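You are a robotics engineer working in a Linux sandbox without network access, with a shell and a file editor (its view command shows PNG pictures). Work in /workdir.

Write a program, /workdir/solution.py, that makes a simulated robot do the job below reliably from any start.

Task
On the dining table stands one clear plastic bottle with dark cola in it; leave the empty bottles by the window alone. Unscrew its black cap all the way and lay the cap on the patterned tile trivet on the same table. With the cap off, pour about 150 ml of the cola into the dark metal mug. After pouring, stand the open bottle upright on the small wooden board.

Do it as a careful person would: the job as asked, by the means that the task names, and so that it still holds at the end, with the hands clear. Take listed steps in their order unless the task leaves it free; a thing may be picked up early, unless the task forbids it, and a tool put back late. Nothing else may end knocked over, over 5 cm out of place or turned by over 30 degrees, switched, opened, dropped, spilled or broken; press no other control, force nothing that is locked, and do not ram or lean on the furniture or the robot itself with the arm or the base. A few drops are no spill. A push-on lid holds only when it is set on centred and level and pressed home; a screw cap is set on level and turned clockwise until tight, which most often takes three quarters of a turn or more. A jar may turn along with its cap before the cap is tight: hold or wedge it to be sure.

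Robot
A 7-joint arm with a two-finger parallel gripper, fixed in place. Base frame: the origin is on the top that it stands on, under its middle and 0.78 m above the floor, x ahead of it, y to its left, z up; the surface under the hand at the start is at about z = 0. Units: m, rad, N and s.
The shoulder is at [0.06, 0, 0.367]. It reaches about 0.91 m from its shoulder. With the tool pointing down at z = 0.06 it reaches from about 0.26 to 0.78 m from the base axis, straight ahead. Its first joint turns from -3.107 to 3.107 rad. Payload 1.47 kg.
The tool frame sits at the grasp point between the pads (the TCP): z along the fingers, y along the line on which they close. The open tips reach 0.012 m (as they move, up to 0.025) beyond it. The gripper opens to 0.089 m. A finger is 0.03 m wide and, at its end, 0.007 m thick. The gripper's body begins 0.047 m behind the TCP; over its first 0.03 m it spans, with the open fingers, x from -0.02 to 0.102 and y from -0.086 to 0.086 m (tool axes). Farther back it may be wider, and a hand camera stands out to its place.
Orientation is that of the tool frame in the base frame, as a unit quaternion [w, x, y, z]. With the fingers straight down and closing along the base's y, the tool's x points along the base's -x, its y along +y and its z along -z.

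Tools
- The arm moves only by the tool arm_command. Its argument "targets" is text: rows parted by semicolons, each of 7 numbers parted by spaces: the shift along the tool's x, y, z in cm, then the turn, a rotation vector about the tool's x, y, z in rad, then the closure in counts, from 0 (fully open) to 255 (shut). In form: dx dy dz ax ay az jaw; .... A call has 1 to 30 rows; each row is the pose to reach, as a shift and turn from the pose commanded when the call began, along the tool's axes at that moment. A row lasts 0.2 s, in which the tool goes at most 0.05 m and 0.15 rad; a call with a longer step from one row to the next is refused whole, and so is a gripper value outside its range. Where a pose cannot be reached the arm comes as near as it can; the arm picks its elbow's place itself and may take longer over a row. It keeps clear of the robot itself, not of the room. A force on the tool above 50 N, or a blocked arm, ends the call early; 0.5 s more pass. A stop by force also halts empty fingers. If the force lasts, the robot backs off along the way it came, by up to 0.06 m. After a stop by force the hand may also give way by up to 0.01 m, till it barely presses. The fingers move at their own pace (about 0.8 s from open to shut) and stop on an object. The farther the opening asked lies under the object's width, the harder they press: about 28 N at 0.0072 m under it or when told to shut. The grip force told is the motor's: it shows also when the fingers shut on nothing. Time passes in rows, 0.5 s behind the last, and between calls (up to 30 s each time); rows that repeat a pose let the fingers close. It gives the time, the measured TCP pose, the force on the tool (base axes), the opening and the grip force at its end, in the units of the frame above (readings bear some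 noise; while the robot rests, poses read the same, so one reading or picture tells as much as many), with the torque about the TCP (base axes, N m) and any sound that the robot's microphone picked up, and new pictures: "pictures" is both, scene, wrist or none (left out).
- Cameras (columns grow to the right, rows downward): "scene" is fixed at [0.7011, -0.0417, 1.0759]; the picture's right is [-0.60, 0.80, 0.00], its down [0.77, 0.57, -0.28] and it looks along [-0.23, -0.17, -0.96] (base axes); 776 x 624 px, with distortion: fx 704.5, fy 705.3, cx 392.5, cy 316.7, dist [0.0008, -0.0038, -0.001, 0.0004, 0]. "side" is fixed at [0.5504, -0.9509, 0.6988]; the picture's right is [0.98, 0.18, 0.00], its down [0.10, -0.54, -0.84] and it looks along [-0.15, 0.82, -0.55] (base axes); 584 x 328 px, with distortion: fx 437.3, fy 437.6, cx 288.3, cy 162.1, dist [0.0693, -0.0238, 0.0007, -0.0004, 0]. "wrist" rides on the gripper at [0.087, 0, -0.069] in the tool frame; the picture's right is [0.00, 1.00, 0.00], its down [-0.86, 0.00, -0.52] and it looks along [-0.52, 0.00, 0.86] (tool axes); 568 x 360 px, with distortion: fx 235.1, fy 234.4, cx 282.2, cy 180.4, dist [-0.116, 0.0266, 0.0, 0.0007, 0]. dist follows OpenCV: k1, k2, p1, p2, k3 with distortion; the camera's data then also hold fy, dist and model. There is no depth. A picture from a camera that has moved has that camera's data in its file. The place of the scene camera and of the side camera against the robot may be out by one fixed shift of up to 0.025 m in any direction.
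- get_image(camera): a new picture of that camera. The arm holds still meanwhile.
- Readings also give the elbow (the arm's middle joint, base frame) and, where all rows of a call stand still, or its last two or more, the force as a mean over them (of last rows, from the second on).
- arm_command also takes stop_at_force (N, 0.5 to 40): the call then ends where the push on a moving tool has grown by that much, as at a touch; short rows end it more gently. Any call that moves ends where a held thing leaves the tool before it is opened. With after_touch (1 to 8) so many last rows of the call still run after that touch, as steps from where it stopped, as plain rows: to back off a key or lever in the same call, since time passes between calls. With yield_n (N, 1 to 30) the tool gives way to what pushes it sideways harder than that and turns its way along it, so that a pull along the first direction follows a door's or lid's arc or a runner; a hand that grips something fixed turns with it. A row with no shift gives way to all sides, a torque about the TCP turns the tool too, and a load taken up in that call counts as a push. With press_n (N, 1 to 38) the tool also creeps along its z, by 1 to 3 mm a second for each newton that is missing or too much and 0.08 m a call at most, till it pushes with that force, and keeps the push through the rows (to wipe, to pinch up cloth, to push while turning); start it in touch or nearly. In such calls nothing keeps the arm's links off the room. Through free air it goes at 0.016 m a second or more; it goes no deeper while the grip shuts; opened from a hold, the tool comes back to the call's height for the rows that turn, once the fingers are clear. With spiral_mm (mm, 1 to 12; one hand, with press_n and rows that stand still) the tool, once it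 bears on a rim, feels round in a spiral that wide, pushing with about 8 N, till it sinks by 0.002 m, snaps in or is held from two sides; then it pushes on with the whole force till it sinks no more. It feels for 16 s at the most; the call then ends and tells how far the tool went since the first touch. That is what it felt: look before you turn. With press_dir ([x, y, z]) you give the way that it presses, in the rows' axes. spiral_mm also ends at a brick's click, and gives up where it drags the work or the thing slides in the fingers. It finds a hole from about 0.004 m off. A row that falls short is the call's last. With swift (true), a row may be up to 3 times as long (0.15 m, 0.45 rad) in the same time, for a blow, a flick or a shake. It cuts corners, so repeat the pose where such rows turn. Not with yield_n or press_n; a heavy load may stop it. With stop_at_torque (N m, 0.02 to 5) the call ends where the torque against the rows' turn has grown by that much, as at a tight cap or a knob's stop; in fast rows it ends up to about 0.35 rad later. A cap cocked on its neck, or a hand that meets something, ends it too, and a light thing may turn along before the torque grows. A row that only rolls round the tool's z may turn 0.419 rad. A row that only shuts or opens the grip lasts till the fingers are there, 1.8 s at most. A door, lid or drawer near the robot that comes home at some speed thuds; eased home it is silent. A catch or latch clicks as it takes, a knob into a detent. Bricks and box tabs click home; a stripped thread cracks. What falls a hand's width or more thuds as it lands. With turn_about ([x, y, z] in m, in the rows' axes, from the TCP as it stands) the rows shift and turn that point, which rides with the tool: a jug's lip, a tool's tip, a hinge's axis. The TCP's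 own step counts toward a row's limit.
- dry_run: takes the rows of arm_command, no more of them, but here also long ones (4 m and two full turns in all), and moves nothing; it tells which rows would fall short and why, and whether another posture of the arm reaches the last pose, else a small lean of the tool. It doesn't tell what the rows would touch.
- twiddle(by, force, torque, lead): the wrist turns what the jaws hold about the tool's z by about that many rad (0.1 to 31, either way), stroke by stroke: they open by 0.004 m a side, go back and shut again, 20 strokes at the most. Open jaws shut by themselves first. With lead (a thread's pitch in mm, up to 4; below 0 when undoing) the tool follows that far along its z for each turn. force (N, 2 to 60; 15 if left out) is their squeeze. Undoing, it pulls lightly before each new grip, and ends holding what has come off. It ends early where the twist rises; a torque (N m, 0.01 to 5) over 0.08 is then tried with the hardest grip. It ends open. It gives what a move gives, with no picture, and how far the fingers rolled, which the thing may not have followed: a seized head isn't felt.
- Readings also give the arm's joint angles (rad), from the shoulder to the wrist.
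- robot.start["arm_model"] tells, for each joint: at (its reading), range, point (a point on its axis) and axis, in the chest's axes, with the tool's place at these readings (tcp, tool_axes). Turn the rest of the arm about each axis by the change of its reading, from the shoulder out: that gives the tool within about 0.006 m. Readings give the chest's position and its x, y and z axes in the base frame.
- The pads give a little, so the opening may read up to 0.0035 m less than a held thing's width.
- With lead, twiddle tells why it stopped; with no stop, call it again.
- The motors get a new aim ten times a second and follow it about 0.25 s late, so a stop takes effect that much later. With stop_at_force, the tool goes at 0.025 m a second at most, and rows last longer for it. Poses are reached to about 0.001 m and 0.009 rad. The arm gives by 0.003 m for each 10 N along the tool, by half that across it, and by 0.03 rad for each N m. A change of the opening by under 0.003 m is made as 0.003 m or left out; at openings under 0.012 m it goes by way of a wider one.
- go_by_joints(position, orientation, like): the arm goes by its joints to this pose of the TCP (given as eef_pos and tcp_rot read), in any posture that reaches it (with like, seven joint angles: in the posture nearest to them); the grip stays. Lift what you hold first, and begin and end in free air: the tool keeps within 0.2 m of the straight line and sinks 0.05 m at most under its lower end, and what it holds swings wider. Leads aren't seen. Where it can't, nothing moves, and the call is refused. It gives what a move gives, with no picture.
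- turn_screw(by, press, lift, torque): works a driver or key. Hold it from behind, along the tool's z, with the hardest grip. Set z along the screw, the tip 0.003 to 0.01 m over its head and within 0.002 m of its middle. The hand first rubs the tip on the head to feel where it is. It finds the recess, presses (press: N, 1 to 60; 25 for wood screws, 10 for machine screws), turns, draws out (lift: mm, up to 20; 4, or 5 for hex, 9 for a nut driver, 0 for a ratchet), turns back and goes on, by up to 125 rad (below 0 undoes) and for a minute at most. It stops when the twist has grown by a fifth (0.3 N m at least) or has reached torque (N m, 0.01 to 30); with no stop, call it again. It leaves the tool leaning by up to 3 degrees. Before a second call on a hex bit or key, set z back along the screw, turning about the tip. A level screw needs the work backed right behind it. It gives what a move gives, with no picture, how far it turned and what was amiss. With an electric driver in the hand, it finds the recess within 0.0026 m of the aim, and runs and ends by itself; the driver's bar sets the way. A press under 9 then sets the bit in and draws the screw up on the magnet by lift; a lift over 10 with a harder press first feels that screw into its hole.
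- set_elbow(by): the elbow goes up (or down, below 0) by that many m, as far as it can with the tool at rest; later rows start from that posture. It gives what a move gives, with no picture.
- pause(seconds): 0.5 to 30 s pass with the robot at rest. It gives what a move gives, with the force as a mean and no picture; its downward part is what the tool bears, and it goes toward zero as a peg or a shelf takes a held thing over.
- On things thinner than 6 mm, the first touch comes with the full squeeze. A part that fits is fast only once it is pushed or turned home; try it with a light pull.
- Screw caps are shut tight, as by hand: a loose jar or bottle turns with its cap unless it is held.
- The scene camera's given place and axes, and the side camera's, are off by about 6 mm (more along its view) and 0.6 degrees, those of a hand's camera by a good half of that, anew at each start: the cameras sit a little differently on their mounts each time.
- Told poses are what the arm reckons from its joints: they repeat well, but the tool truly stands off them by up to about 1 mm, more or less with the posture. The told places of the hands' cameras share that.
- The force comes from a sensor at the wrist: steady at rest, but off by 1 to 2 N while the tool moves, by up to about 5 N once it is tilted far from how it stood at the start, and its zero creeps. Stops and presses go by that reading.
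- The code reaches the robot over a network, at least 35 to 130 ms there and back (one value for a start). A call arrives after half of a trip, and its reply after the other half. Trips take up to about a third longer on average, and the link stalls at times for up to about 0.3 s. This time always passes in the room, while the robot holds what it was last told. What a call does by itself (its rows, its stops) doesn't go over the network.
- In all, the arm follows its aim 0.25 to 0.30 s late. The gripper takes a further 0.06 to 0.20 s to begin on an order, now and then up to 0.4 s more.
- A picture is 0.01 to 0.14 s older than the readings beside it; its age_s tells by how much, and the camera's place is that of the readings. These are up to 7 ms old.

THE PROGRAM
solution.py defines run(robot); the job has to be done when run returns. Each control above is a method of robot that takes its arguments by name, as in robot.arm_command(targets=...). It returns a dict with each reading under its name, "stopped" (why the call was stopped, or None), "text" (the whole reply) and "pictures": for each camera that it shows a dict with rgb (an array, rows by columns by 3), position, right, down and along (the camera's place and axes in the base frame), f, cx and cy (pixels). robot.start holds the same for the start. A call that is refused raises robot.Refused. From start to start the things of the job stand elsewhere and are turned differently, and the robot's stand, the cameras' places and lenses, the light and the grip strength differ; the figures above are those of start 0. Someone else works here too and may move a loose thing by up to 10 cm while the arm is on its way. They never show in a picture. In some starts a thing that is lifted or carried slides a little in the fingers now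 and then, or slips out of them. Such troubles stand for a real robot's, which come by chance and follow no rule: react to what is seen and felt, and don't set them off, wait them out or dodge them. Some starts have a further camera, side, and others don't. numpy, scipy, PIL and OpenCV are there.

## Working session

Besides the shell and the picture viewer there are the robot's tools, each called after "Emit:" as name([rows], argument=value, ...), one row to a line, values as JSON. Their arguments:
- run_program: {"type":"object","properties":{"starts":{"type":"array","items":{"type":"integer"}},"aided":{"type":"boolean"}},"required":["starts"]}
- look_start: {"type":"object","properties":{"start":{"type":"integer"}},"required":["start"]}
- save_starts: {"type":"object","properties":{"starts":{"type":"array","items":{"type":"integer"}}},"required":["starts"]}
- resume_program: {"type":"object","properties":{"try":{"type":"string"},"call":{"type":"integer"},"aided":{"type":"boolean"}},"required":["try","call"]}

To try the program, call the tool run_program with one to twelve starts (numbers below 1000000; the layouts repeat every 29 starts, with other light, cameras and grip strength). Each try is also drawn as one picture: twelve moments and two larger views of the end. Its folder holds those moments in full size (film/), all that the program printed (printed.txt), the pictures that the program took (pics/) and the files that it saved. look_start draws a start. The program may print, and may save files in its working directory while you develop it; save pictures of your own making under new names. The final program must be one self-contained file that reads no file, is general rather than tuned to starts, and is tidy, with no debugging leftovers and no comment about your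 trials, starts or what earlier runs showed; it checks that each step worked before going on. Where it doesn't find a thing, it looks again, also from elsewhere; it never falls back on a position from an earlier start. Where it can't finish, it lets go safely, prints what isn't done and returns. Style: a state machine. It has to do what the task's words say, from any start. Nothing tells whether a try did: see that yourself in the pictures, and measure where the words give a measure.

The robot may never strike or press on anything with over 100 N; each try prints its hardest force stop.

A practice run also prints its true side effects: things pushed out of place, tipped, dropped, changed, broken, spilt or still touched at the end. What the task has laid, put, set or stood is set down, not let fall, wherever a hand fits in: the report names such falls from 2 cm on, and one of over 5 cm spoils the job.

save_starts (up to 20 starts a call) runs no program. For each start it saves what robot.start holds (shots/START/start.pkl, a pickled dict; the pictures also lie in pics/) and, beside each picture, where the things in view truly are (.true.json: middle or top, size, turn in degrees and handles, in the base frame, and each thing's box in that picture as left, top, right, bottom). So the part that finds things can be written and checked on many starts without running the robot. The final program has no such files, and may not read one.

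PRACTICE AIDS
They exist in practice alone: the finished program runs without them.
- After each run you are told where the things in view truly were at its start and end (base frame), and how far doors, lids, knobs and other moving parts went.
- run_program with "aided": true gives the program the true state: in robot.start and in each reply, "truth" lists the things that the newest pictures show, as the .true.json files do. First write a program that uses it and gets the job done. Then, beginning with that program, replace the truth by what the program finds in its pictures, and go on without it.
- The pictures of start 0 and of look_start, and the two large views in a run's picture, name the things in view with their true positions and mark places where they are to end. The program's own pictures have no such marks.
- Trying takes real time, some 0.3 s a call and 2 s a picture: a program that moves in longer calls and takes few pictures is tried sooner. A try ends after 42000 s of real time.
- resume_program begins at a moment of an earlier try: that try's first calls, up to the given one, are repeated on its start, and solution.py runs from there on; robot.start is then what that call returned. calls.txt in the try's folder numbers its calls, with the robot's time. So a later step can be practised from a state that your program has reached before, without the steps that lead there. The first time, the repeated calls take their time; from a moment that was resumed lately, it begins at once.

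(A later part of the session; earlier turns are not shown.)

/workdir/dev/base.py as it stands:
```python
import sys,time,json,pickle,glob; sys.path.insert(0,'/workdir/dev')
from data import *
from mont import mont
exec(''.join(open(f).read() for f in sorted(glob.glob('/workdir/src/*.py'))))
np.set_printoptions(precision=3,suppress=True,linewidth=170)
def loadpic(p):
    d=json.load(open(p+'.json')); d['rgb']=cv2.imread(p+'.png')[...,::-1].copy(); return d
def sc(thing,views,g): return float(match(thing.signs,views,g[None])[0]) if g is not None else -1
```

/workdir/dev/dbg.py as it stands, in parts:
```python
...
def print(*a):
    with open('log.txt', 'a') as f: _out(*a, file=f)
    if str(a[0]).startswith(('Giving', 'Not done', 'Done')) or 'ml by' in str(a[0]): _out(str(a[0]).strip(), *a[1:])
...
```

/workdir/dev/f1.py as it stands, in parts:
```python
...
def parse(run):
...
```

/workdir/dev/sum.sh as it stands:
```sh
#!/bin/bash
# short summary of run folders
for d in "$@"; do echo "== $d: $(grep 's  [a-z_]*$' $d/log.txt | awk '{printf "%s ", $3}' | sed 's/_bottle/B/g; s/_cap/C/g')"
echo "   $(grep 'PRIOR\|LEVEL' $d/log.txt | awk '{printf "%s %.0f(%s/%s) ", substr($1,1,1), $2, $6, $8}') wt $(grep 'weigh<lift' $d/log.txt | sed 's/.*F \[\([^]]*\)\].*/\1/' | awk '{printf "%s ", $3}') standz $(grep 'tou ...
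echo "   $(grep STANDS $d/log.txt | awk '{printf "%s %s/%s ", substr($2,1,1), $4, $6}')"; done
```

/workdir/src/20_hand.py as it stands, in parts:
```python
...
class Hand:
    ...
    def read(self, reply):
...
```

```bash
cd /workdir; bash dev/sum.sh runs/021_*; sed -n 23,100p runs/021_start127/log.txt | cut -c1-230
```

```text
== runs/021_start118: survey gripC loosenC unscrewC layC back_off survey gripB liftB carryB pour carryB standB survey 
   L 752(0.92/0.65) L 0(0.53/0.47) L 697(0.67/0.49) L 0(0.51/0.49) P 752(/) L 555(0.77/0.46) L 539(0.76/0.38) L 594(0.92/0.38)  wt -9.38 -9.19  standz 0.1554 by:Poured  MISS: 
   m 1.00/0.84 m 1.00/0.82 b 1.00/0.89 m 0.13/0.79 m 0.59/0.84 m 0.13/0.72 b 0.91/0.88 m 1.00/0.84 b 0.71/0.90 
== runs/021_start119: survey gripC loosenC unscrewC layC back_off survey gripB liftB carryB pour carryB standB put_back back_off survey gripB liftB carryB standB put_back back_off survey gripB liftB carryB standB put_back back_off survey gripB liftB carryB standB put_back back_off survey gripB liftB carryB standB put_back back_off survey gripB liftB carryB standB put_back back_off survey gripB liftB carryB standB put_back back_off 
   L 582(0.91/0.32) L 567(0.81/0.47) L 564(0.75/0.47) L 561(0.76/0.41) P 582(/) L 0(0.47/0.32) L 432(0.87/0.43) L 0(0.48/0.36) L 429(0.55/0.44) L 431(0.89/0.48) L 0(0.48/0.38) L 428(0.55/0.43) L 432(0.89/0.33) L 0(0.48/0.40) L 0(0.46/0.41) L 429(0.86/0.52) L 0(0.47/0.41) L 0(0.44/0.43) L 431(0.87/0.51) L 0(0.45/0.40) L 0(0.43/0.42) L 429(0.85/0.49) L 0(0.43/0.40) L 0(0.43/0.40)  wt -7.47 -7.36 -5.88 -5.98 -5.86 -6.03 -6.01 -5.85 -6.11 -6.09 -6.01 -6. -5.76 -5.81  standz   MISS: 
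   m 1.00/0.85 m 1.00/0.76 b 1.00/0.89 m 0.00/0.00 m 0.54/0.91 m 0.00/0.00 b 0.79/0.88 m 1.00/0.85 m 1.00/0.77 b 1.00/0.89 m 1.00/0.85 m 1.00/0.76 b 1.00/0.89 m 1.00/0.85 m 1.00/0.76 b 1.00/0.89 m 1.00/0.86 m 1.00/0.76 b 1.00/0.89 m 1.00/0.85 m 1.00/0.77 b 1.00/0.88 m 1.00/0.85 m 1.00/0.75 b 1.00/0.89 
== runs/021_start120: survey gripC loosenC unscrewC layC back_off survey gripB liftB carryB pour carryB standB survey 
   L 667(0.91/0.36) L 617(0.73/0.49) L 617(0.71/0.46) L 621(0.61/0.50) P 667(/) L 0(0.46/0.33) L 0(0.43/0.42) L 518(0.89/0.32)  wt -8.27 -8.33  standz 0.1465 by:Poured  MISS: 
   m 1.00/0.80 m 1.00/0.80 b 1.00/0.89 m 0.04/0.30 m 0.30/0.87 m 0.04/0.30 b 1.00/0.90 m 1.00/0.75 b 0.07/0.54 
== runs/021_start121: survey gripC loosenC unscrewC layC back_off survey gripB liftB carryB pour carryB standB survey 
   L 709(0.91/0.47) L 0(0.67/0.58) L 673(0.68/0.57) L 0(0.59/0.51) P 709(/) L 508(0.68/0.38) L 518(0.68/0.38) L 511(0.75/0.27)  wt -8.87 -8.53  standz 0.1469 by:Poured  MISS: 
   m 1.00/0.76 m 1.00/0.76 b 1.00/0.88 m 0.36/0.68 m 0.21/0.81 m 0.35/0.64 b 1.00/0.88 m 0.92/0.82 b 0.43/0.84 
== runs/021_start122: survey gripC loosenC unscrewC layC back_off survey gripB liftB carryB pour carryB standB survey 
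   L 739(0.93/0.50) L 0(0.61/0.54) L 653(0.65/0.47) L 0(0.48/0.48) P 739(/) L 564(0.74/0.46) L 565(0.72/0.52) L 601(0.84/0.31)  wt -9.13 -9.06  standz 0.1473 by:Poured  MISS: 
   m 1.00/0.82 m 1.00/0.80 b 1.00/0.89 m 0.00/0.00 m 0.67/0.84 m 0.00/0.00 b 0.79/0.88 m 1.00/0.76 b 0.36/0.90 
== runs/021_start123: survey gripC loosenC unscrewC layC back_off survey gripB liftB carryB pour carryB standB survey 
   L 733(0.91/0.51) L 0(0.66/0.57) L 637(0.69/0.51) L 0(0.61/0.51) P 733(/) L 524(0.68/0.51) L 508(0.66/0.36) L 584(0.77/0.23)  wt -9.38 -9.32  standz 0.1643 by:Poured  MISS: 
   m 1.00/0.90 m 1.00/0.88 b 1.00/0.88 m 0.29/0.88 m 0.93/0.89 m 0.29/0.80 b 1.00/0.88 m 1.00/0.80 b 0.61/0.86 
== runs/021_start124: survey gripC loosenC unscrewC layC back_off survey gripB liftB carryB pour carryB standB survey 
   L 707(0.90/0.44) L 0(0.50/0.43) L 0(0.46/0.45) L 0(0.62/0.56) P 707(/) L 517(0.83/0.49) L 528(0.83/0.63) L 558(0.93/0.31)  wt -8.9 -8.85  standz 0.1577 by:Poured  MISS: 
   m 1.00/0.89 m 1.00/0.88 b 1.00/0.89 m 0.01/0.22 m 0.60/0.86 m 0.00/0.20 b 0.54/0.88 m 1.00/0.81 b 0.57/0.90 
== runs/021_start125: survey gripC loosenC unscrewC layC back_off survey gripB liftB carryB pour carryB standB survey 
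   L 663(0.72/0.32) L 701(0.78/0.57) L 700(0.82/0.60) L 681(0.78/0.57) P 663(/) L 485(0.79/0.51) L 492(0.81/0.57) L 495(0.80/0.27)  wt -8.24 -8.23  standz 0.1563 by:Poured  MISS: 
   m 1.00/0.83 m 0.00/0.00 b 0.54/0.82 m 0.88/0.68 m 1.00/0.79 m 0.88/0.69 b 1.00/0.86 m 1.00/0.81 b 1.00/0.81 
== runs/021_start126: survey gripC loosenC unscrewC layC back_off survey gripB liftB put_back back_off survey gripB liftB carryB pour carryB standB survey 
   L 759(0.92/0.55) L 0(0.41/0.34) L 760(0.92/0.56) L 0(0.43/0.36) L 0(0.40/0.35) L 0(0.38/0.36) P 760(/) L 603(0.73/0.44) L 607(0.77/0.42) L 598(0.61/0.27)  wt 2.6 -9.63 -9.26  standz 0.1542 by:Poured  MISS: 
   m 1.00/0.83 m 1.00/0.83 m 1.00/0.84 b 1.00/0.88 m 0.22/0.75 m 0.92/0.83 m 0.22/0.76 b 0.61/0.87 m 1.00/0.83 b 0.75/0.89 
== runs/021_start127: survey gripC loosenC loosenC loosenC loosenC loosenC loosenC loosenC unscrewC layC put_back back_off survey 
    wt  standz   MISS: bottle cap cap bottle cap cap bottle cap cap cap cap 
   
== runs/021_start128: survey gripC loosenC unscrewC layC back_off survey gripB liftB carryB pour carryB standB survey 
   L 671(0.82/0.35) L 711(0.63/0.49) L 0(0.61/0.55) L 703(0.71/0.48) P 671(/) L 544(0.86/0.50) L 539(0.82/0.58) L 527(0.82/0.42)  wt -8.52 -8.26  standz 0.1471 by:Poured  MISS: 
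   m 1.00/0.86 m 1.00/0.86 b 1.00/0.89 m 0.52/0.78 m 0.92/0.84 m 0.49/0.77 b 0.25/0.88 m 1.00/0.86 b 0.75/0.90 
== runs/021_start129: survey gripC loosenC unscrewC layC back_off survey gripB liftB carryB pour carryB standB survey 
   L 744(0.94/0.56) L 674(0.60/0.43) L 676(0.60/0.42) L 680(0.56/0.35) P 744(/) L 568(0.78/0.45) L 534(0.82/0.44) L 604(0.75/0.19)  wt -9.28 -9.45  standz 0.155 by:Poured  MISS: 
   m 1.00/0.79 m 1.00/0.79 b 1.00/0.88 m 0.21/0.75 m 0.27/0.92 m 0.22/0.73 b 1.00/0.88 m 0.92/0.81 b 0.22/0.87 
   . 29.2 swing<hover<sight<grip_cap [0.6919 0.0501 0.3047] F [ 0.  -0.1  0. ] M [0.01, 0.01, 0.0] w 0.0888 0.1 q [ 0.05  0.6   0.04  1.28 -0.02  1.27 -0.39]  
      find bottle 1 reach 0.04 [0.6909 0.058  0.    ] 0.49 d=0.007 
   . 30.9 roll<sight<grip_cap [0.6917 0.0513 0.3055] F [-0.1 -0.2  0.4] M [0.03, -0.02, 0.0] w 0.0888 0.1 q [ 0.23  0.6  -0.22  1.28  0.13  1.27  1.1 ]  
   . 32.3 roll<sight<grip_cap [0.6923 0.0499 0.3056] F [0.1 0.1 0. ] M [-0.02, 0.01, 0.0] w 0.0888 0.0 q [ 0.42  0.66 -0.52  1.26  0.32  1.31  2.57]  
      find bottle 1 reach 0.04 [0.6955 0.0528 0.    ] 0.50 d=0.004 
   . 33.3 move<sight<grip_cap [0.6924 0.0559 0.3042] F [ 0.  -0.2  0. ] M [0.03, 0.01, 0.0] w 0.0888 0.0 q [ 0.43  0.65 -0.52  1.27  0.32  1.3   2.58]  
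   . 35.0 weigh<tare<sight<grip_cap [0.6925 0.0555 0.3043] F [ 0.01 -0.17  0.01] M [0.02, -0.01, 0.0] w 0.0888 0.1 q [ 0.43  0.65 -0.52  1.27  0.32  1.3   2.58]  
   . 37.6 move<grip_cap [0.6933 0.056  0.2569] F [-0.01  0.17  0.09] M [0.0, 0.01, 0.0] w 0.0888 0.0 q [ 0.44  0.69 -0.5   1.35  0.34  1.18  2.56]  
   . 39.8 move<grip<grip_cap [0.6934 0.0562 0.2573] F [-0.67  0.65  0.42] M [0.03, 0.03, -0.01] w 0.0373 27.6 q [ 0.44  0.69 -0.5   1.35  0.34  1.19  2.56]  
  39.8 s  loosen_cap
   . 41.1 move<press_centred<loosen_cap [0.6956 0.0558 0.2573] F [-4.64  1.14 16.6 ] M [0.21, 0.48, 0.01] w 0.0373 28.1 q [ 0.43  0.69 -0.5   1.35  0.34  1.18  2.56]  
   . 42.4 move<press_centred<loosen_cap [0.695  0.0566 0.2571] F [-4.03  1.32 23.24] M [0.25, 0.15, 0.03] w 0.0373 27.6 q [ 0.44  0.69 -0.5   1.35  0.34  1.18  2.56]  
   . 43.6 move<press_centred<loosen_cap [0.6946 0.0559 0.2572] F [-3.5   1.29 24.6 ] M [0.32, 0.0, 0.04] w 0.0373 27.6 q [ 0.44  0.69 -0.5   1.35  0.34  1.18  2.56]  
   . 44.9 move<press_centred<loosen_cap [0.6931 0.0562 0.257 ] F [-2.42  1.8  24.52] M [0.19, -0.05, 0.04] w 0.0373 27.5 q [ 0.44  0.68 -0.5   1.36  0.33  1.18  2.56]  
   . 46.1 move<press_centred<loosen_cap [0.6932 0.0562 0.2569] F [-0.73  1.75 24.3 ] M [0.14, -0.12, 0.1] w 0.0373 27.4 q [ 0.44  0.69 -0.5   1.35  0.33  1.19  2.56]  
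   . 47.4 move<press_centred<loosen_cap [0.6933 0.0562 0.2569] F [-1.3   2.1  25.52] M [-0.01, -0.04, -0.02] w 0.0373 27.1 q [ 0.44  0.69 -0.5   1.35  0.33  1.19  2.56]  
   . 48.8 move<press_centred<loosen_cap [0.6933 0.0561 0.2569] F [-0.51  2.07 24.45] M [-0.03, -0.24, 0.18] w 0.0373 27.9 q [ 0.44  0.69 -0.5   1.35  0.34  1.19  2.57]  
   . 50.1 move<press_centred<loosen_cap [0.6933 0.0561 0.2568] F [-0.08  1.47 25.46] M [-0.02, -0.16, 0.13] w 0.0373 28.3 q [ 0.44  0.69 -0.5   1.34  0.34  1.19  2.56]  
   . 50.9 roll<loosen_cap [0.6932 0.0529 0.2562] F [-0.31 -1.03 24.09] M [0.01, -0.01, -0.2] w 0.0376 27.3 q [ 0.39  0.68 -0.44  1.35  0.3   1.18  2.25]  
   . 51.8 roll<loosen_cap [0.6932 0.0542 0.2562] F [ 1.49  0.47 23.29] M [0.08, -0.09, -0.35] w 0.0376 28.0 q [ 0.35  0.66 -0.38  1.35  0.25  1.17  1.92]  
  51.8 s  loosen_cap
   . 53.0 move<press_centred<loosen_cap [0.6935 0.0541 0.2562] F [-4.99 -0.82 33.42] M [0.02, 0.12, -0.05] w 0.0376 28.1 q [ 0.35  0.67 -0.38  1.35  0.25  1.17  1.91]  
   . 54.3 move<press_centred<loosen_cap [0.6932 0.0541 0.2561] F [-3.58 -1.8  34.88] M [0.02, 0.17, 0.02] w 0.0376 27.9 q [ 0.35  0.66 -0.38  1.36  0.25  1.16  1.92]  
   . 55.5 move<press_centred<loosen_cap [0.6932 0.0541 0.256 ] F [-0.91 -1.2  33.92] M [0.04, 0.11, 0.0] w 0.0376 27.5 q [ 0.35  0.66 -0.38  1.36  0.25  1.16  1.91]  
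   . 56.8 move<press_centred<loosen_cap [0.6933 0.0542 0.256 ] F [-0.06 -1.85 34.27] M [0.0, 0.0, 0.02] w 0.0376 27.7 q [ 0.35  0.66 -0.38  1.36  0.25  1.16  1.92]  
   . 58.1 move<press_centred<loosen_cap [0.6934 0.0543 0.2558] F [-0.7  -1.88 34.99] M [0.03, -0.06, -0.11] w 0.0376 27.8 q [ 0.35  0.67 -0.38  1.35  0.25  1.17  1.92]  
   . 59.3 move<press_centred<loosen_cap [0.6934 0.0543 0.2558] F [-0.43 -1.83 34.66] M [0.05, -0.09, -0.11] w 0.0376 27.9 q [ 0.35  0.67 -0.38  1.35  0.25  1.17  1.92]  
   . 60.6 move<press_centred<loosen_cap [0.6933 0.0547 0.2557] F [-0.06 -1.86 35.06] M [-0.01, 0.14, 0.0] w 0.0376 27.6 q [ 0.35  0.66 -0.38  1.36  0.25  1.16  1.92]  
   . 61.8 move<press_centred<loosen_cap [0.6934 0.0547 0.2556] F [ 1.12 -2.34 34.59] M [-0.16, -0.03, -0.04] w 0.0376 27.5 q [ 0.35  0.67 -0.38  1.35  0.25  1.17  1.92]  
   . 63.1 move<press_centred<loosen_cap [0.6933 0.0546 0.2555] F [-0.43 -1.71 35.56] M [-0.14, 0.1, 0.0] w 0.0376 27.7 q [ 0.35  0.66 -0.38  1.36  0.25  1.17  1.92]  
   . 64.3 move<press_centred<loosen_cap [0.6933 0.0546 0.2554] F [ 2.01 -2.34 33.86] M [-0.15, 0.08, -0.02] w 0.0376 28.0 q [ 0.35  0.66 -0.38  1.36  0.25  1.16  1.92]  
   . 65.2 roll<loosen_cap [0.6925 0.0585 0.2477] F [ 2.29  2.67 25.49] M [0.05, -0.26, -0.06] w 0.0373 28.0 q [ 0.3   0.66 -0.3   1.37  0.22  1.15  1.59]  
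   . 66.1 roll<loosen_cap [0.6904 0.056  0.2472] F [-2.71 -0.13 27.59] M [0.07, -0.05, -0.4] w 0.0373 28.0 q [ 0.26  0.65 -0.24  1.37  0.17  1.15  1.27]  
  66.1 s  loosen_cap
   . 67.4 move<press_centred<loosen_cap [0.6906 0.056  0.2472] F [-5.72 -0.76 33.58] M [0.07, 0.26, -0.03] w 0.0373 28.0 q [ 0.26  0.65 -0.24  1.37  0.16  1.14  1.26]  
   . 68.6 move<press_centred<loosen_cap [0.6905 0.056  0.2472] F [-6.72  0.37 35.81] M [-0.06, 0.52, 0.0] w 0.0373 28.1 q [ 0.26  0.65 -0.24  1.38  0.16  1.14  1.26]  
   . 69.9 move<press_centred<loosen_cap [0.6905 0.0561 0.2472] F [-6.09  0.51 34.95] M [-0.05, 0.51, 0.02] w 0.0373 28.3 q [ 0.26  0.65 -0.24  1.38  0.16  1.14  1.26]  
   . 71.2 move<press_centred<loosen_cap [0.6904 0.056  0.247 ] F [-6.81  0.63 34.34] M [-0.06, 0.41, -0.01] w 0.0373 27.7 q [ 0.27  0.64 -0.24  1.4   0.16  1.12  1.26]  
   . 72.4 move<press_centred<loosen_cap [0.6905 0.056  0.247 ] F [-7.13  0.61 35.57] M [-0.11, 0.47, -0.03] w 0.0373 27.9 q [ 0.27  0.64 -0.24  1.4   0.16  1.12  1.27]  
   . 73.7 move<press_centred<loosen_cap [0.6919 0.0557 0.2472] F [-6.7   0.29 35.14] M [-0.04, 0.3, -0.01] w 0.0373 27.7 q [ 0.26  0.65 -0.24  1.38  0.16  1.13  1.26]  
   . 74.9 move<press_centred<loosen_cap [0.6915 0.0554 0.2472] F [-6.29  0.44 34.78] M [0.01, 0.27, -0.03] w 0.0373 28.3 q [ 0.26  0.64 -0.24  1.39  0.16  1.13  1.26]  
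   . 76.2 move<press_centred<loosen_cap [0.6914 0.0555 0.2471] F [-5.93  0.35 34.59] M [0.02, 0.17, -0.03] w 0.0376 27.9 q [ 0.26  0.64 -0.24  1.39  0.16  1.12  1.26]  
   . 77.4 move<press_centred<loosen_cap [0.6909 0.0557 0.2471] F [-5.49  0.38 34.71] M [-0.04, 0.07, 0.0] w 0.0376 28.0 q [ 0.26  0.64 -0.24  1.39  0.17  1.13  1.26]  
   . 78.7 move<press_centred<loosen_cap [0.6908 0.0558 0.2471] F [-5.31  0.61 35.24] M [0.1, 0.0, -0.01] w 0.0376 28.2 q [ 0.26  0.64 -0.24  1.39  0.16  1.12  1.26]  
   . 79.6 roll<loosen_cap [0.6926 0.054  0.2457] F [ 0.89  0.07 31.79] M [-0.1, 0.09, -0.3] w 0.0383 27.6 q [ 0.22  0.64 -0.18  1.38  0.12  1.12  0.95]  
   . 80.5 roll<loosen_cap [0.6921 0.0553 0.2442] F [ 0.09  0.47 30.09] M [-0.04, -0.01, -0.27] w 0.0393 27.2 q [ 0.17  0.64 -0.12  1.39  0.08  1.11  0.62]  
  80.5 s  loosen_cap
   . 81.8 move<press_centred<loosen_cap [0.6922 0.0552 0.2442] F [-3.28 -0.11 34.77] M [0.03, 0.04, -0.15] w 0.0393 28.2 q [ 0.17  0.64 -0.11  1.38  0.08  1.12  0.61]  
   . 83.0 move<press_centred<loosen_cap [0.6922 0.0553 0.2442] F [-2.91 -0.11 34.43] M [0.08, -0.06, -0.14] w 0.0393 27.9 q [ 0.17  0.64 -0.11  1.39  0.08  1.12  0.61]  
   . 84.3 move<press_centred<loosen_cap [0.6922 0.0553 0.2442] F [-3.18 -0.16 34.86] M [0.1, 0.02, -0.17] w 0.0393 27.3 q [ 0.17  0.64 -0.11  1.39  0.08  1.12  0.61]  
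   . 85.5 move<press_centred<loosen_cap [0.6922 0.0553 0.2441] F [-3.82 -0.2  35.83] M [0.02, 0.07, -0.08] w 0.0393 27.8 q [ 0.17  0.64 -0.11  1.39  0.07  1.12  0.61]  
   . 86.8 move<press_centred<loosen_cap [0.6923 0.0553 0.2441] F [-3.47 -0.22 35.13] M [0.01, 0.0, 0.02] w 0.0393 28.1 q [ 0.17  0.64 -0.11  1.38  0.08  1.12  0.61]  
   . 88.0 move<press_centred<loosen_cap [0.6923 0.0553 0.2441] F [-0.75  0.41 33.93] M [0.08, -0.07, -0.06] w 0.0393 27.5 q [ 0.17  0.64 -0.11  1.38  0.08  1.12  0.61]  
   . 88.9 roll<loosen_cap [0.6921 0.055  0.2417] F [ 1.39 -0.23 31.49] M [0.0, -0.07, -0.42] w 0.0396 27.8 q [ 0.12  0.64 -0.05  1.39  0.03  1.11  0.29]  
   . 89.7 roll<loosen_cap [0.6914 0.0574 0.2404] F [-1.61  2.07 30.89] M [-0.13, -0.09, -0.32] w 0.0409 28.2 q [ 0.08  0.65  0.02  1.38 -0.01  1.12 -0.03]  
  89.7 s  loosen_cap
   . 91.0 move<press_centred<loosen_cap [0.6914 0.0573 0.2404] F [-3.35  1.58 34.43] M [-0.09, 0.06, -0.2] w 0.0409 28.0 q [ 0.08  0.64  0.02  1.39 -0.01  1.11 -0.04]  
   . 92.2 move<press_centred<loosen_cap [0.6914 0.0572 0.2404] F [-5.51  1.88 35.51] M [0.0, 0.09, -0.08] w 0.0409 28.1 q [ 0.07  0.64  0.02  1.39 -0.01  1.11 -0.04]  
   . 93.5 move<press_centred<loosen_cap [0.6912 0.0571 0.2403] F [-3.58  2.53 35.18] M [0.27, 0.18, -0.09] w 0.0409 27.8 q [ 0.07  0.63  0.02  1.41 -0.01  1.09 -0.04]  
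   . 94.7 move<press_centred<loosen_cap [0.6914 0.0572 0.2402] F [-4.26  3.33 34.93] M [0.24, 0.16, -0.14] w 0.0409 27.7 q [ 0.08  0.64  0.02  1.39 -0.01  1.11 -0.04]  
   . 96.0 move<press_centred<loosen_cap [0.6915 0.0571 0.2402] F [-4.18  3.36 34.92] M [0.05, 0.16, -0.01] w 0.0409 28.2 q [ 0.08  0.64  0.02  1.39 -0.01  1.11 -0.04]  
   . 97.2 move<press_centred<loosen_cap [0.6915 0.0572 0.2402] F [-4.28  3.29 35.08] M [0.24, 0.21, -0.11] w 0.0409 27.8 q [ 0.08  0.64  0.02  1.39 -0.01  1.11 -0.04]  
   . 98.5 move<press_centred<loosen_cap [0.6915 0.0572 0.2401] F [-4.27  3.33 35.06] M [0.32, 0.2, -0.12] w 0.0409 27.6 q [ 0.08  0.64  0.02  1.39 -0.02  1.11 -0.04]  
   . 99.8 move<press_centred<loosen_cap [0.6914 0.057  0.2401] F [-2.86  4.18 34.8 ] M [0.03, 0.1, -0.09] w 0.0409 27.8 q [ 0.08  0.64  0.02  1.4  -0.01  1.1  -0.04]  
   . 101.0 move<press_centred<loosen_cap [0.6914 0.057  0.2401] F [-2.87  4.14 34.79] M [0.04, 0.13, -0.08] w 0.0409 28.2 q [ 0.08  0.64  0.02  1.4  -0.01  1.1  -0.04]  
   . 102.3 move<press_centred<loosen_cap [0.6919 0.0564 0.2402] F [-5.93  3.99 35.8 ] M [0.04, 0.07, -0.08] w 0.0409 27.9 q [ 0.08  0.65  0.02  1.38 -0.01  1.12 -0.04]  
   . 103.1 roll<loosen_cap [0.6933 0.0503 0.2388] F [-1.21 -1.33 33.29] M [-0.05, 0.07, -0.22] w 0.0416 28.2 q [ 0.03  0.65  0.08  1.38 -0.06  1.12 -0.36]  
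   . 104.0 roll<loosen_cap [0.6932 0.0545 0.2377] F [ 1.09  2.27 31.29] M [0.08, 0.09, -0.51] w 0.0429 27.7 q [-0.02  0.66  0.15  1.38 -0.1   1.12 -0.68]  
 104.0 s  loosen_cap
   . 105.2 move<press_centred<loosen_cap [0.6931 0.0545 0.2376] F [-1.47  0.63 34.84] M [0.11, 0.31, -0.21] w 0.0429 27.9 q [-0.02  0.66  0.15  1.38 -0.1   1.11 -0.68]  
   . 106.5 move<press_centred<loosen_cap [0.6931 0.0545 0.2376] F [-1.48  0.58 34.79] M [0.16, 0.21, -0.26] w 0.0429 27.4 q [-0.02  0.65  0.15  1.39 -0.1   1.11 -0.68]  
   . 107.7 move<press_centred<loosen_cap [0.6931 0.0545 0.2376] F [-0.41 -0.2  35.23] M [0.08, 0.23, -0.17] w 0.0429 27.5 q [-0.02  0.65  0.15  1.39 -0.1   1.11 -0.68]  
   . 108.6 roll<loosen_cap [0.6929 0.0552 0.2356] F [ 0.89  0.47 32.19] M [0.05, 0.04, -0.22] w 0.0439 27.2 q [-0.06  0.66  0.21  1.4  -0.15  1.1  -1.  ]  
   . 109.4 roll<loosen_cap [0.6916 0.0559 0.2337] F [-0.01  2.67 31.09] M [-0.05, 0.27, -0.47] w 0.0452 27.6 q [-0.11  0.66  0.28  1.4  -0.19  1.1  -1.33]  
 109.4 s  loosen_cap
   . 111.0 move<grip<wind_back<loosen_cap [0.6917 0.0562 0.2331] F [-0.12  0.25  0.8 ] M [0.01, 0.0, 0.0] w 0.0548 0.1 q [-0.11  0.66  0.28  1.4  -0.19  1.1  -1.33]  
   . 113.2 roll<wind_back<loosen_cap [0.6853 0.0539 0.2143] F [-1.51 -0.33 10.89] M [0.13, -0.04, 0.11] w 0.0578 16.0 q [ 0.14  0.66 -0.08  1.43  0.06  1.07  0.48]  
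   . 114.9 roll<wind_back<loosen_cap [0.6856 0.0555 0.215 ] F [ 0.29  0.77 10.09] M [0.17, 0.12, 0.27] w 0.0571 14.2 q [ 0.4   0.71 -0.44  1.42  0.32  1.11  2.29]  
```

View /workdir/runs/021_start127/film.png

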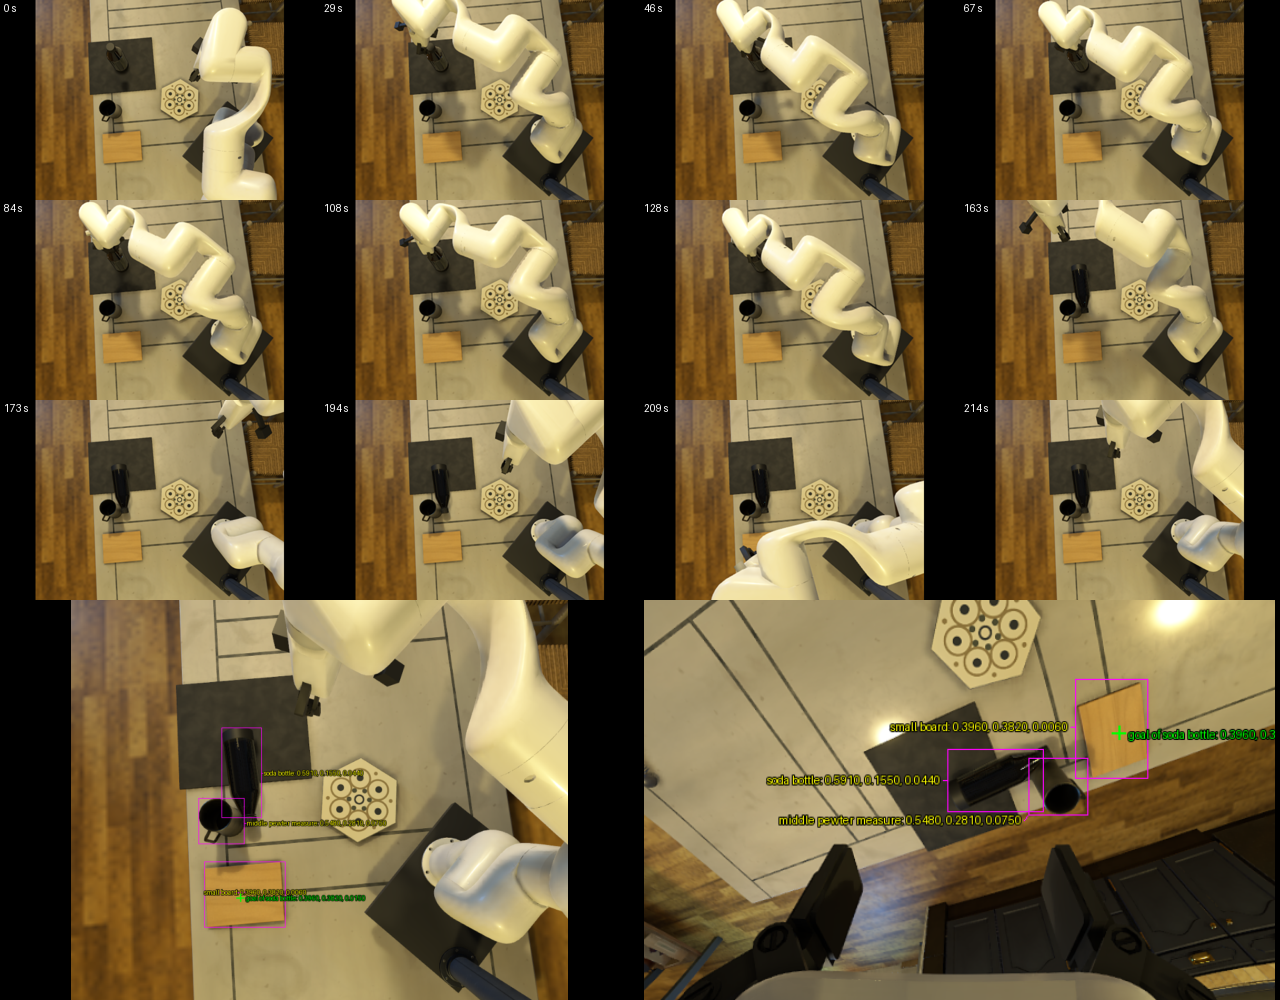

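```bash
cd /workdir && sed -n 101,150p runs/021_start127/log.txt | cut -c1-260
```

```text
   . 115.9 move<grip<wind_back<loosen_cap [0.6857 0.0554 0.215 ] F [-0.22  1.42 10.04] M [0.16, 0.12, 0.24] w 0.0571 28.3 q [ 0.4   0.71 -0.44  1.42  0.32  1.11  2.29]  
   . 117.2 move<press_centred<loosen_cap [0.6923 0.0568 0.2156] F [-5.78  1.63 27.15] M [0.54, 0.33, 0.08] w 0.0571 27.5 q [ 0.4   0.71 -0.44  1.42  0.33  1.07  2.29]  
   . 118.5 move<press_centred<loosen_cap [0.693  0.0564 0.2147] F [-5.97  1.5  33.56] M [0.41, 0.24, 0.03] w 0.0578 27.8 q [ 0.41  0.72 -0.44  1.41  0.32  1.08  2.3 ]  
   . 119.7 move<press_centred<loosen_cap [0.6922 0.0556 0.2145] F [-5.88  1.47 34.9 ] M [0.34, 0.17, 0.02] w 0.0578 28.3 q [ 0.41  0.72 -0.44  1.42  0.32  1.08  2.3 ]  
   . 121.0 move<press_centred<loosen_cap [0.6918 0.0557 0.2144] F [-5.78  1.37 34.94] M [0.28, 0.21, 0.01] w 0.0578 28.0 q [ 0.41  0.72 -0.44  1.42  0.32  1.08  2.3 ]  
   . 122.2 move<press_centred<loosen_cap [0.6906 0.0555 0.214 ] F [-5.49  1.26 34.1 ] M [0.17, 0.12, 0.01] w 0.0578 27.9 q [ 0.4   0.71 -0.44  1.42  0.32  1.08  2.3 ]  
   . 123.5 move<press_centred<loosen_cap [0.6906 0.0558 0.2139] F [-5.97  1.18 35.32] M [0.16, 0.16, 0.01] w 0.0581 28.0 q [ 0.4   0.71 -0.44  1.42  0.32  1.08  2.3 ]  
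   . 124.7 move<press_centred<loosen_cap [0.6906 0.0558 0.2138] F [-6.01  1.19 35.28] M [0.18, 0.16, 0.01] w 0.0581 27.6 q [ 0.4   0.71 -0.44  1.42  0.32  1.08  2.3 ]  
   . 126.0 move<press_centred<loosen_cap [0.6905 0.0558 0.2137] F [-6.03  1.17 35.21] M [0.15, 0.16, 0.01] w 0.0581 27.8 q [ 0.4   0.71 -0.44  1.42  0.32  1.08  2.3 ]  
   . 127.2 move<press_centred<loosen_cap [0.691  0.0559 0.2137] F [-6.51  1.54 35.71] M [0.26, 0.22, 0.01] w 0.0581 28.6 q [ 0.4   0.72 -0.44  1.41  0.32  1.09  2.3 ]  
   . 128.5 move<press_centred<loosen_cap [0.6909 0.056  0.2137] F [-6.18  1.27 34.62] M [0.23, 0.18, 0.0] w 0.0581 27.9 q [ 0.4   0.72 -0.44  1.41  0.32  1.09  2.31]  
   . 129.3 roll<loosen_cap [0.6923 0.0498 0.2132] F [-3.61 -4.63 32.79] M [-0.03, 0.12, -0.15] w 0.0581 28.0 q [ 0.36  0.71 -0.38  1.42  0.27  1.07  1.99]  
   . 130.2 roll<loosen_cap [0.6958 0.0521 0.2132] F [ 5.79 -0.73 29.09] M [0.08, -0.26, -0.17] w 0.0581 28.0 q [ 0.31  0.69 -0.31  1.43  0.22  1.03  1.66]  
 130.2 s  unscrew_cap
   . 131.4 move<press_centred<unscrew_cap [0.6904 0.0543 0.2161] F [ 5.35 -1.55 12.73] M [-0.12, -0.63, -0.04] w 0.0568 27.0 q [ 0.31  0.7  -0.31  1.4   0.22  1.09  1.66]  
   . 132.7 move<press_centred<unscrew_cap [0.6906 0.0543 0.2162] F [ 2.79 -0.99  6.16] M [-0.14, -0.28, -0.01] w 0.0568 27.2 q [ 0.31  0.7  -0.31  1.4   0.22  1.1   1.66]  
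   . 134.0 move<press_centred<unscrew_cap [0.6905 0.055  0.2163] F [ 0.95 -0.91  4.68] M [-0.13, 0.11, 0.0] w 0.0568 26.4 q [ 0.3   0.7  -0.3   1.4   0.22  1.09  1.66]  
   . 134.8 move<unscrew_cap [0.6926 0.0555 0.2166] F [ 0.49 -1.13  4.89] M [-0.04, 0.17, 0.02] w 0.0564 25.1 q [ 0.31  0.7  -0.31  1.4   0.22  1.08  1.66]  
   . 137.0 roll<unscrew_cap [0.6933 0.0572 0.2192] F [ 1.79 -0.53  3.79] M [0.0, -0.13, -0.01] w 0.0548 27.0 q [ 0.07  0.66  0.03  1.42 -0.01  1.06 -0.01]  
   . 137.9 move<unscrew_cap [0.693  0.0567 0.2195] F [1.29 0.87 4.09] M [0.18, -0.05, -0.03] w 0.0548 26.6 q [ 0.07  0.67  0.03  1.41 -0.01  1.07 -0.01]  
   . 140.1 roll<unscrew_cap [0.6944 0.053  0.2231] F [ 2.29 -1.83  3.99] M [0.0, -0.28, -0.02] w 0.0525 25.9 q [-0.17  0.69  0.35  1.4  -0.26  1.08 -1.68]  
   . 142.1 move<grip<wind_back<unscrew_cap [0.695  0.0531 0.2236] F [1.27 0.23 1.14] M [0.06, -0.09, 0.0] w 0.0548 1.6 q [-0.17  0.69  0.35  1.4  -0.26  1.08 -1.68]  
   . 144.1 roll<wind_back<unscrew_cap [0.6913 0.053  0.2191] F [ 0.59 -1.03  1.69] M [-0.01, 0.05, 0.01] w 0.0548 0.6 q [ 0.11  0.67 -0.04  1.4   0.02  1.08  0.3 ]  
   . 146.2 roll<wind_back<unscrew_cap [0.6914 0.0549 0.2194] F [0.09 0.27 0.09] M [0.01, 0.04, -0.02] w 0.0545 0.0 q [ 0.39  0.71 -0.42  1.4   0.3   1.1   2.29]  
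   . 147.6 move<grip<wind_back<unscrew_cap [0.6918 0.0549 0.2196] F [0.05 0.08 0.1 ] M [0.03, -0.01, -0.01] w 0.0 22.7 q [ 0.39  0.71 -0.42  1.4   0.3   1.11  2.29]  
   . 148.5 move<unscrew_cap [0.6931 0.0549 0.2196] F [-0.01  0.17  0.19] M [0.0, -0.01, -0.01] w 0.0 23.0 q [ 0.39  0.71 -0.42  1.4   0.31  1.1   2.28]  
   . 150.2 roll<unscrew_cap [0.6938 0.0554 0.2147] F [-0.11  0.07  0.19] M [0.02, -0.02, -0.01] w 0.0 23.1 q [ 0.16  0.67 -0.09  1.42  0.06  1.05  0.62]  
   . 151.2 move<unscrew_cap [0.6922 0.0548 0.215 ] F [-0.01 -0.13  0.29] M [0.03, 0.0, -0.01] w 0.0 22.4 q [ 0.15  0.67 -0.09  1.42  0.07  1.06  0.62]  
   . 152.9 roll<unscrew_cap [0.6929 0.056  0.2077] F [0.19 0.07 0.09] M [0.01, 0.02, -0.02] w 0.0 22.2 q [-0.09  0.7   0.24  1.42 -0.18  1.05 -1.05]  
   . 154.2 move<unscrew_cap [0.6926 0.0556 0.2183] F [-0.01  0.17 -0.11] M [0.01, -0.01, 0.0] w 0.0 23.2 q [-0.09  0.68  0.24  1.41 -0.17  1.07 -1.04]  
   . 155.8 weigh<unscrew_cap [0.6926 0.0555 0.2181] F [ 0.01  0.13 -0.1 ] M [0.02, 0.0, -0.01] w 0.0 22.7 q [-0.09  0.68  0.24  1.41 -0.17  1.07 -1.04]  
 155.8 s  lay_cap
   . 158.3 move<rise<lay_cap [0.6928 0.0551 0.3049] F [-0.11  0.07 -0.11] M [0.01, -0.02, -0.01] w 0.0 22.6 q [-0.08  0.61  0.25  1.27 -0.15  1.28 -1.06]  
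 158.3 s  put_back
 158.3 s  back_off
   . 160.1 move<grip<back_off [0.6931 0.055  0.3044] F [-0.01  0.09  0.14] M [0.02, 0.01, -0.02] w 0.0888 0.1 q [-0.08  0.62  0.25  1.26 -0.14  1.28 -1.06]  
   . 162.0 move<back_off [0.6928 0.0545 0.3943] F [-0.01  0.07 -0.11] M [0.01, -0.01, -0.01] w 0.0888 0.0 q [-0.05  0.65  0.25  0.96 -0.14  1.56 -1.08]  
   . 163.0 move<rise<back_off [0.6926 0.0554 0.4209] F [-0.01  0.17  0.39] M [0.0, -0.01, -0.01] w 0.0888 0.0 q [-0.03  0.69  0.24  0.8  -0.15  1.66 -1.08]  
 163.0 s  survey
   . 168.1 swing<hover<look_for<survey [0.3607 0.1357 0.5405] F [0.19 0.17 0.09] M [0.01, 0.02, -0.01] w 0.0888 0.0 q [ 0.37 -0.42  0.04  1.83  0.01  1.73  2.72]  
   . 169.8 swing<hover<look_for<survey [ 0.3891 -0.0253  0.5402] F [ 0.19  0.07 -0.11] M [0.01, 0.03, -0.02] w 0.0888 0.0 q [-0.08 -0.42  0.    1.83  0.    1.73  2.74]  
   . 172.5 swing<hover<look_for<survey [ 0.3367 -0.1787  0.5395] F [ 0.09 -0.03  0.09] M [0.03, 0.02, -0.01] w 0.0888 0.1 q [-0.59 -0.42  0.01  1.84  0.    1.73  2.74]  
      find bottle 3 reach 0.14 [0.7952 0.1148 0.    ] 0.08 d=0.118 MISS
      find mug 3 reach 0.14 [0.5529 0.2645 0.    ] 0.66 d=0.002 
      find mug 1 reach 0.03 [0.5524 0.2675 0.    ] 0.68 d=0.003 
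      find mug 1 reach 0.07 [0.5616 0.2597 0.    ] 0.74 d=0.010 
      find mug 1 reach 0.03 [0.5541 0.2655 0.    ] 0.68 d=0.002 
      find mug 1 reach 0.07 [0.5616 0.2597 0.    ] 0.74 d=0.010 
      find mug 1 reach 0.03 [0.5519 0.2625 0.    ] 0.68 d=0.002 
      find mug 1 reach 0.07 [0.5616 0.2597 0.    ] 0.74 d=0.010 
```

```bash
cd /workdir && cat > dev/u1.py <<'EOF'
exec(open('/workdir/dev/f1.py').read().split("if __name"+"__")[0])
for run in sorted(sum((glob.glob(p) for p in sys.argv[1:]),[])):
    R=parse(run); out=[]; n=0
    for i,r in enumerate(R):
        if r['who'].startswith('move<press_centred<loosen'): n+=1
        if r['who'].startswith('roll<loosen_cap'):
            if n: out.append('| n%d F%.0f(%.1f) z%.1f'%(n,R[i-1]['F'][2],np.hypot(*R[i-1]['F'][:2]),1000*R[i-1]['p'][2]))
            n=0; out.append('%.2f/%.0f/%.1f'%(r['M'][2],r['F'][2],1000*r['p'][2]))
    U=[r for r in R if r['who'].startswith('roll<unscrew')]
    print(run[5:].ljust(13),' '.join(out)[:170],' U',' '.join('%.2f'%r['M'][2] for r in U[:4]))
EOF
python3 dev/u1.py 'runs/013_*' 'runs/01[5-9]_*' 'runs/02*'
```

```text
013_start29   | n5 F25(0.7) z257.4 -0.21/25/257.6 -0.08/25/257.8  U -0.03 -0.03 0.00 -0.01
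013_start32   | n9 F25(1.1) z257.0 -0.17/24/257.1 -0.07/26/257.4  U -0.02 -0.04 0.01 0.00
013_start34   | n6 F25(0.6) z257.0 -0.21/26/257.2 -0.09/25/257.4  U -0.03 -0.06 -0.01 -0.02
013_start36   | n9 F26(1.0) z257.0 -0.20/25/257.2 -0.07/26/257.4  U -0.04 -0.03 0.00 0.00
013_start37   | n6 F24(1.0) z257.1 -0.19/24/257.3 -0.08/24/257.5  U -0.02 -0.04 -0.01 0.00
013_start38   | n9 F25(0.4) z256.8 -0.20/25/257.0 -0.07/25/257.2  U -0.02 -0.04 0.00 0.01
013_start39   | n5 F24(1.5) z256.6 -0.21/23/255.8 -0.31/23/255.7 | n14 F35(2.8) z255.8 -0.08/33/255.9 -0.08/34/256.0  U 0.01 0.00 0.00 0.00
013_start40   | n6 F24(1.3) z257.1 -0.20/26/257.3 -0.08/25/257.5  U -0.03 -0.04 0.00 0.00
013_start41   | n8 F25(1.4) z256.7 -0.38/24/256.6 -0.12/24/256.9  U -0.02 -0.03 0.00 0.01
013_start42   | n5 F25(0.7) z256.9 -0.22/26/257.1 -0.09/25/257.2  U -0.05 -0.04 -0.01 -0.01
013_start53   | n4 F24(1.2) z257.1 -0.19/25/257.3 -0.06/24/257.5  U -0.02 -0.02 0.01 0.00
013_start55   | n5 F25(0.8) z256.4 -0.38/23/256.0 -0.15/22/256.2  U -0.04 -0.04 0.01 0.00
015_start100  | n6 F25(1.5) z256.5 -0.24/25/256.8 -0.07/25/257.0  U -0.03 -0.04 -0.02 -0.01
015_start101  | n8 F25(1.4) z257.3 -0.39/25/256.9 -0.29/24/256.5 | n3 F34(1.2) z256.1 -0.26/30/253.6 -0.08/30/253.8  U -0.03 -0.03 -0.01 0.00
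016_start102  | n5 F25(1.5) z257.4 -0.18/26/257.7 -0.07/25/257.9  U 0.00 -0.01 0.00 0.00
016_start103  | n5 F24(1.3) z256.3 -0.18/23/256.5 -0.07/25/256.7  U -0.02 -0.04 -0.02 0.01
016_start104  | n6 F25(1.3) z255.8 -0.21/25/255.9 -0.07/25/256.1  U -0.03 0.00 -0.02 -0.01
016_start105  | n6 F24(1.1) z257.3 -0.19/25/257.5 -0.07/25/257.7  U -0.02 -0.03 0.01 -0.01
017_start106  | n5 F24(0.6) z256.8 -0.20/25/257.0 -0.07/25/257.3  U -0.02 0.03 0.00 0.00
017_start107  | n6 F24(0.2) z257.0 -0.17/25/257.5 -0.06/24/257.8  U -0.04 -0.04 0.00 0.00
017_start108  | n7 F24(1.1) z257.3 -0.22/24/257.4 -0.04/25/257.6  U -0.05 -0.04 -0.02 0.00
017_start109  | n5 F25(0.7) z256.6 -0.22/24/256.7 -0.13/24/256.8  U -0.03 -0.03 -0.01 -0.01
017_start110  | n7 F25(1.5) z257.6 -0.24/24/255.7 -0.13/24/255.8  U -0.02 -0.04 -0.03 -0.02
017_start111  | n6 F25(1.3) z256.8 -0.21/25/257.0 -0.05/25/257.2  U -0.04 -0.04 -0.01 -0.01
017_start112  | n6 F25(1.1) z257.5 -0.21/25/257.7 -0.07/24/257.9  U -0.02 -0.03 -0.01 0.01
017_start113  | n6 F24(1.1) z256.5 -0.18/25/256.7 -0.07/25/257.0  U -0.05 -0.02 0.00 0.01
017_start114    U 
017_start115  | n5 F24(0.7) z257.4 -0.20/25/257.6 -0.07/25/257.8  U -0.05 -0.03 -0.01 0.00
017_start116  | n8 F25(1.4) z257.2 -0.20/24/257.4 -0.08/25/257.4  U -0.04 -0.02 -0.02 -0.02
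017_start117  | n5 F25(1.3) z257.1 -0.25/21/254.0 -0.24/21/253.7 | n5 F34(0.6) z253.2 -0.15/33/251.5 -0.07/33/251.7  U -0.04 -0.01 -0.01 0.01
018_start13   | n6 F25(1.1) z256.7 -0.20/25/256.9 -0.06/25/256.8  U -0.03 0.01 -0.02 0.00
018_start14   | n6 F24(1.1) z256.8 -0.21/25/257.0 -0.05/26/257.3  U -0.04 -0.01 -0.02 -0.01
018_start15   | n6 F25(1.4) z257.7 -0.24/24/257.4 -0.29/24/257.3 | n4 F34(0.5) z257.2 -0.37/30/253.3 -0.12/30/253.5  U -0.04 -0.02 0.01 0.00
018_start16   | n6 F25(0.7) z256.8 -0.19/23/256.9 -0.08/25/257.1  U -0.03 0.00 0.00 0.01
018_start21   | n6 F24(1.1) z256.6 -0.31/24/256.5 -0.14/24/256.9  U -0.04 -0.02 -0.01 -0.01
019_start13   | n10 F25(1.3) z257.0 -0.19/25/257.2 -0.07/26/257.4  U -0.02 -0.03 -0.01 -0.02
019_start15   | n4 F24(0.6) z256.4 -0.15/23/255.9 -0.18/24/256.1  U -0.02 -0.04 0.00 0.00
019_start21   | n7 F25(1.4) z256.8 -0.24/25/257.0 -0.07/26/257.2  U -0.05 -0.03 -0.01 -0.01
019_start25   | n9 F25(1.5) z257.2 -0.18/25/257.4 -0.08/24/257.6  U -0.03 -0.01 -0.01 0.00
020_start17   | n6 F25(1.2) z257.2 -0.21/26/257.4 -0.08/25/257.7  U -0.03 -0.04 -0.01 -0.01
020_start20   | n7 F24(0.4) z256.6 -0.18/25/256.8 -0.06/25/257.0  U -0.04 -0.04 -0.01 0.00
020_start27   | n6 F25(0.8) z256.7 -0.20/25/256.9 0.01/25/257.4  U -0.01 -0.03 -0.01 -0.01
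021_start118  | n8 F25(1.0) z256.9 -0.20/25/257.1 -0.08/25/257.3  U -0.03 -0.04 0.00 0.00
021_start119  | n9 F26(1.3) z255.9 -0.21/26/256.3 -0.07/26/256.5  U -0.05 -0.04 -0.02 -0.02
021_start120  | n6 F25(1.3) z256.7 -0.20/26/256.9 -0.06/24/257.1  U -0.03 -0.02 0.00 0.00
021_start121  | n7 F25(0.9) z257.0 -0.20/25/257.1 -0.09/25/257.3  U -0.04 -0.04 -0.02 0.01
021_start122  | n5 F25(0.7) z256.9 -0.19/25/257.1 -0.07/24/257.3  U -0.04 -0.01 0.01 0.01
021_start123  | n10 F26(2.8) z257.6 -0.21/26/257.7 -0.09/27/258.1  U -0.05 -0.04 -0.04 -0.01
021_start124  | n6 F24(1.0) z256.9 -0.20/25/257.1 -0.06/24/257.3  U -0.04 -0.03 -0.01 0.00
021_start125  | n6 F25(0.8) z256.6 -0.20/25/256.8 -0.08/25/257.0  U -0.05 -0.03 0.00 -0.01
021_start126  | n5 F24(0.7) z256.7 -0.18/24/257.0 -0.06/24/257.2  U -0.02 -0.02 0.02 -0.01
021_start127  | n8 F25(1.5) z256.8 -0.20/24/256.2 -0.35/23/256.2 | n10 F34(3.1) z255.4 -0.06/25/247.7 -0.40/28/247.2 | n10 F35(5.3) z247.1 -0.30/32/245.7 -0.27/30/244.2 | n6 F34(0.9) z  U -0.01 -0.02 -0.01 -0.02
021_start128  | n7 F25(1.3) z257.9 -0.22/24/258.1 -0.09/25/258.3  U -0.04 -0.05 -0.02 0.00
021_start129  | n5 F24(1.2) z256.9 -0.27/26/257.2 -0.09/26/257.5  U -0.05 -0.04 -0.01 -0.01
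```

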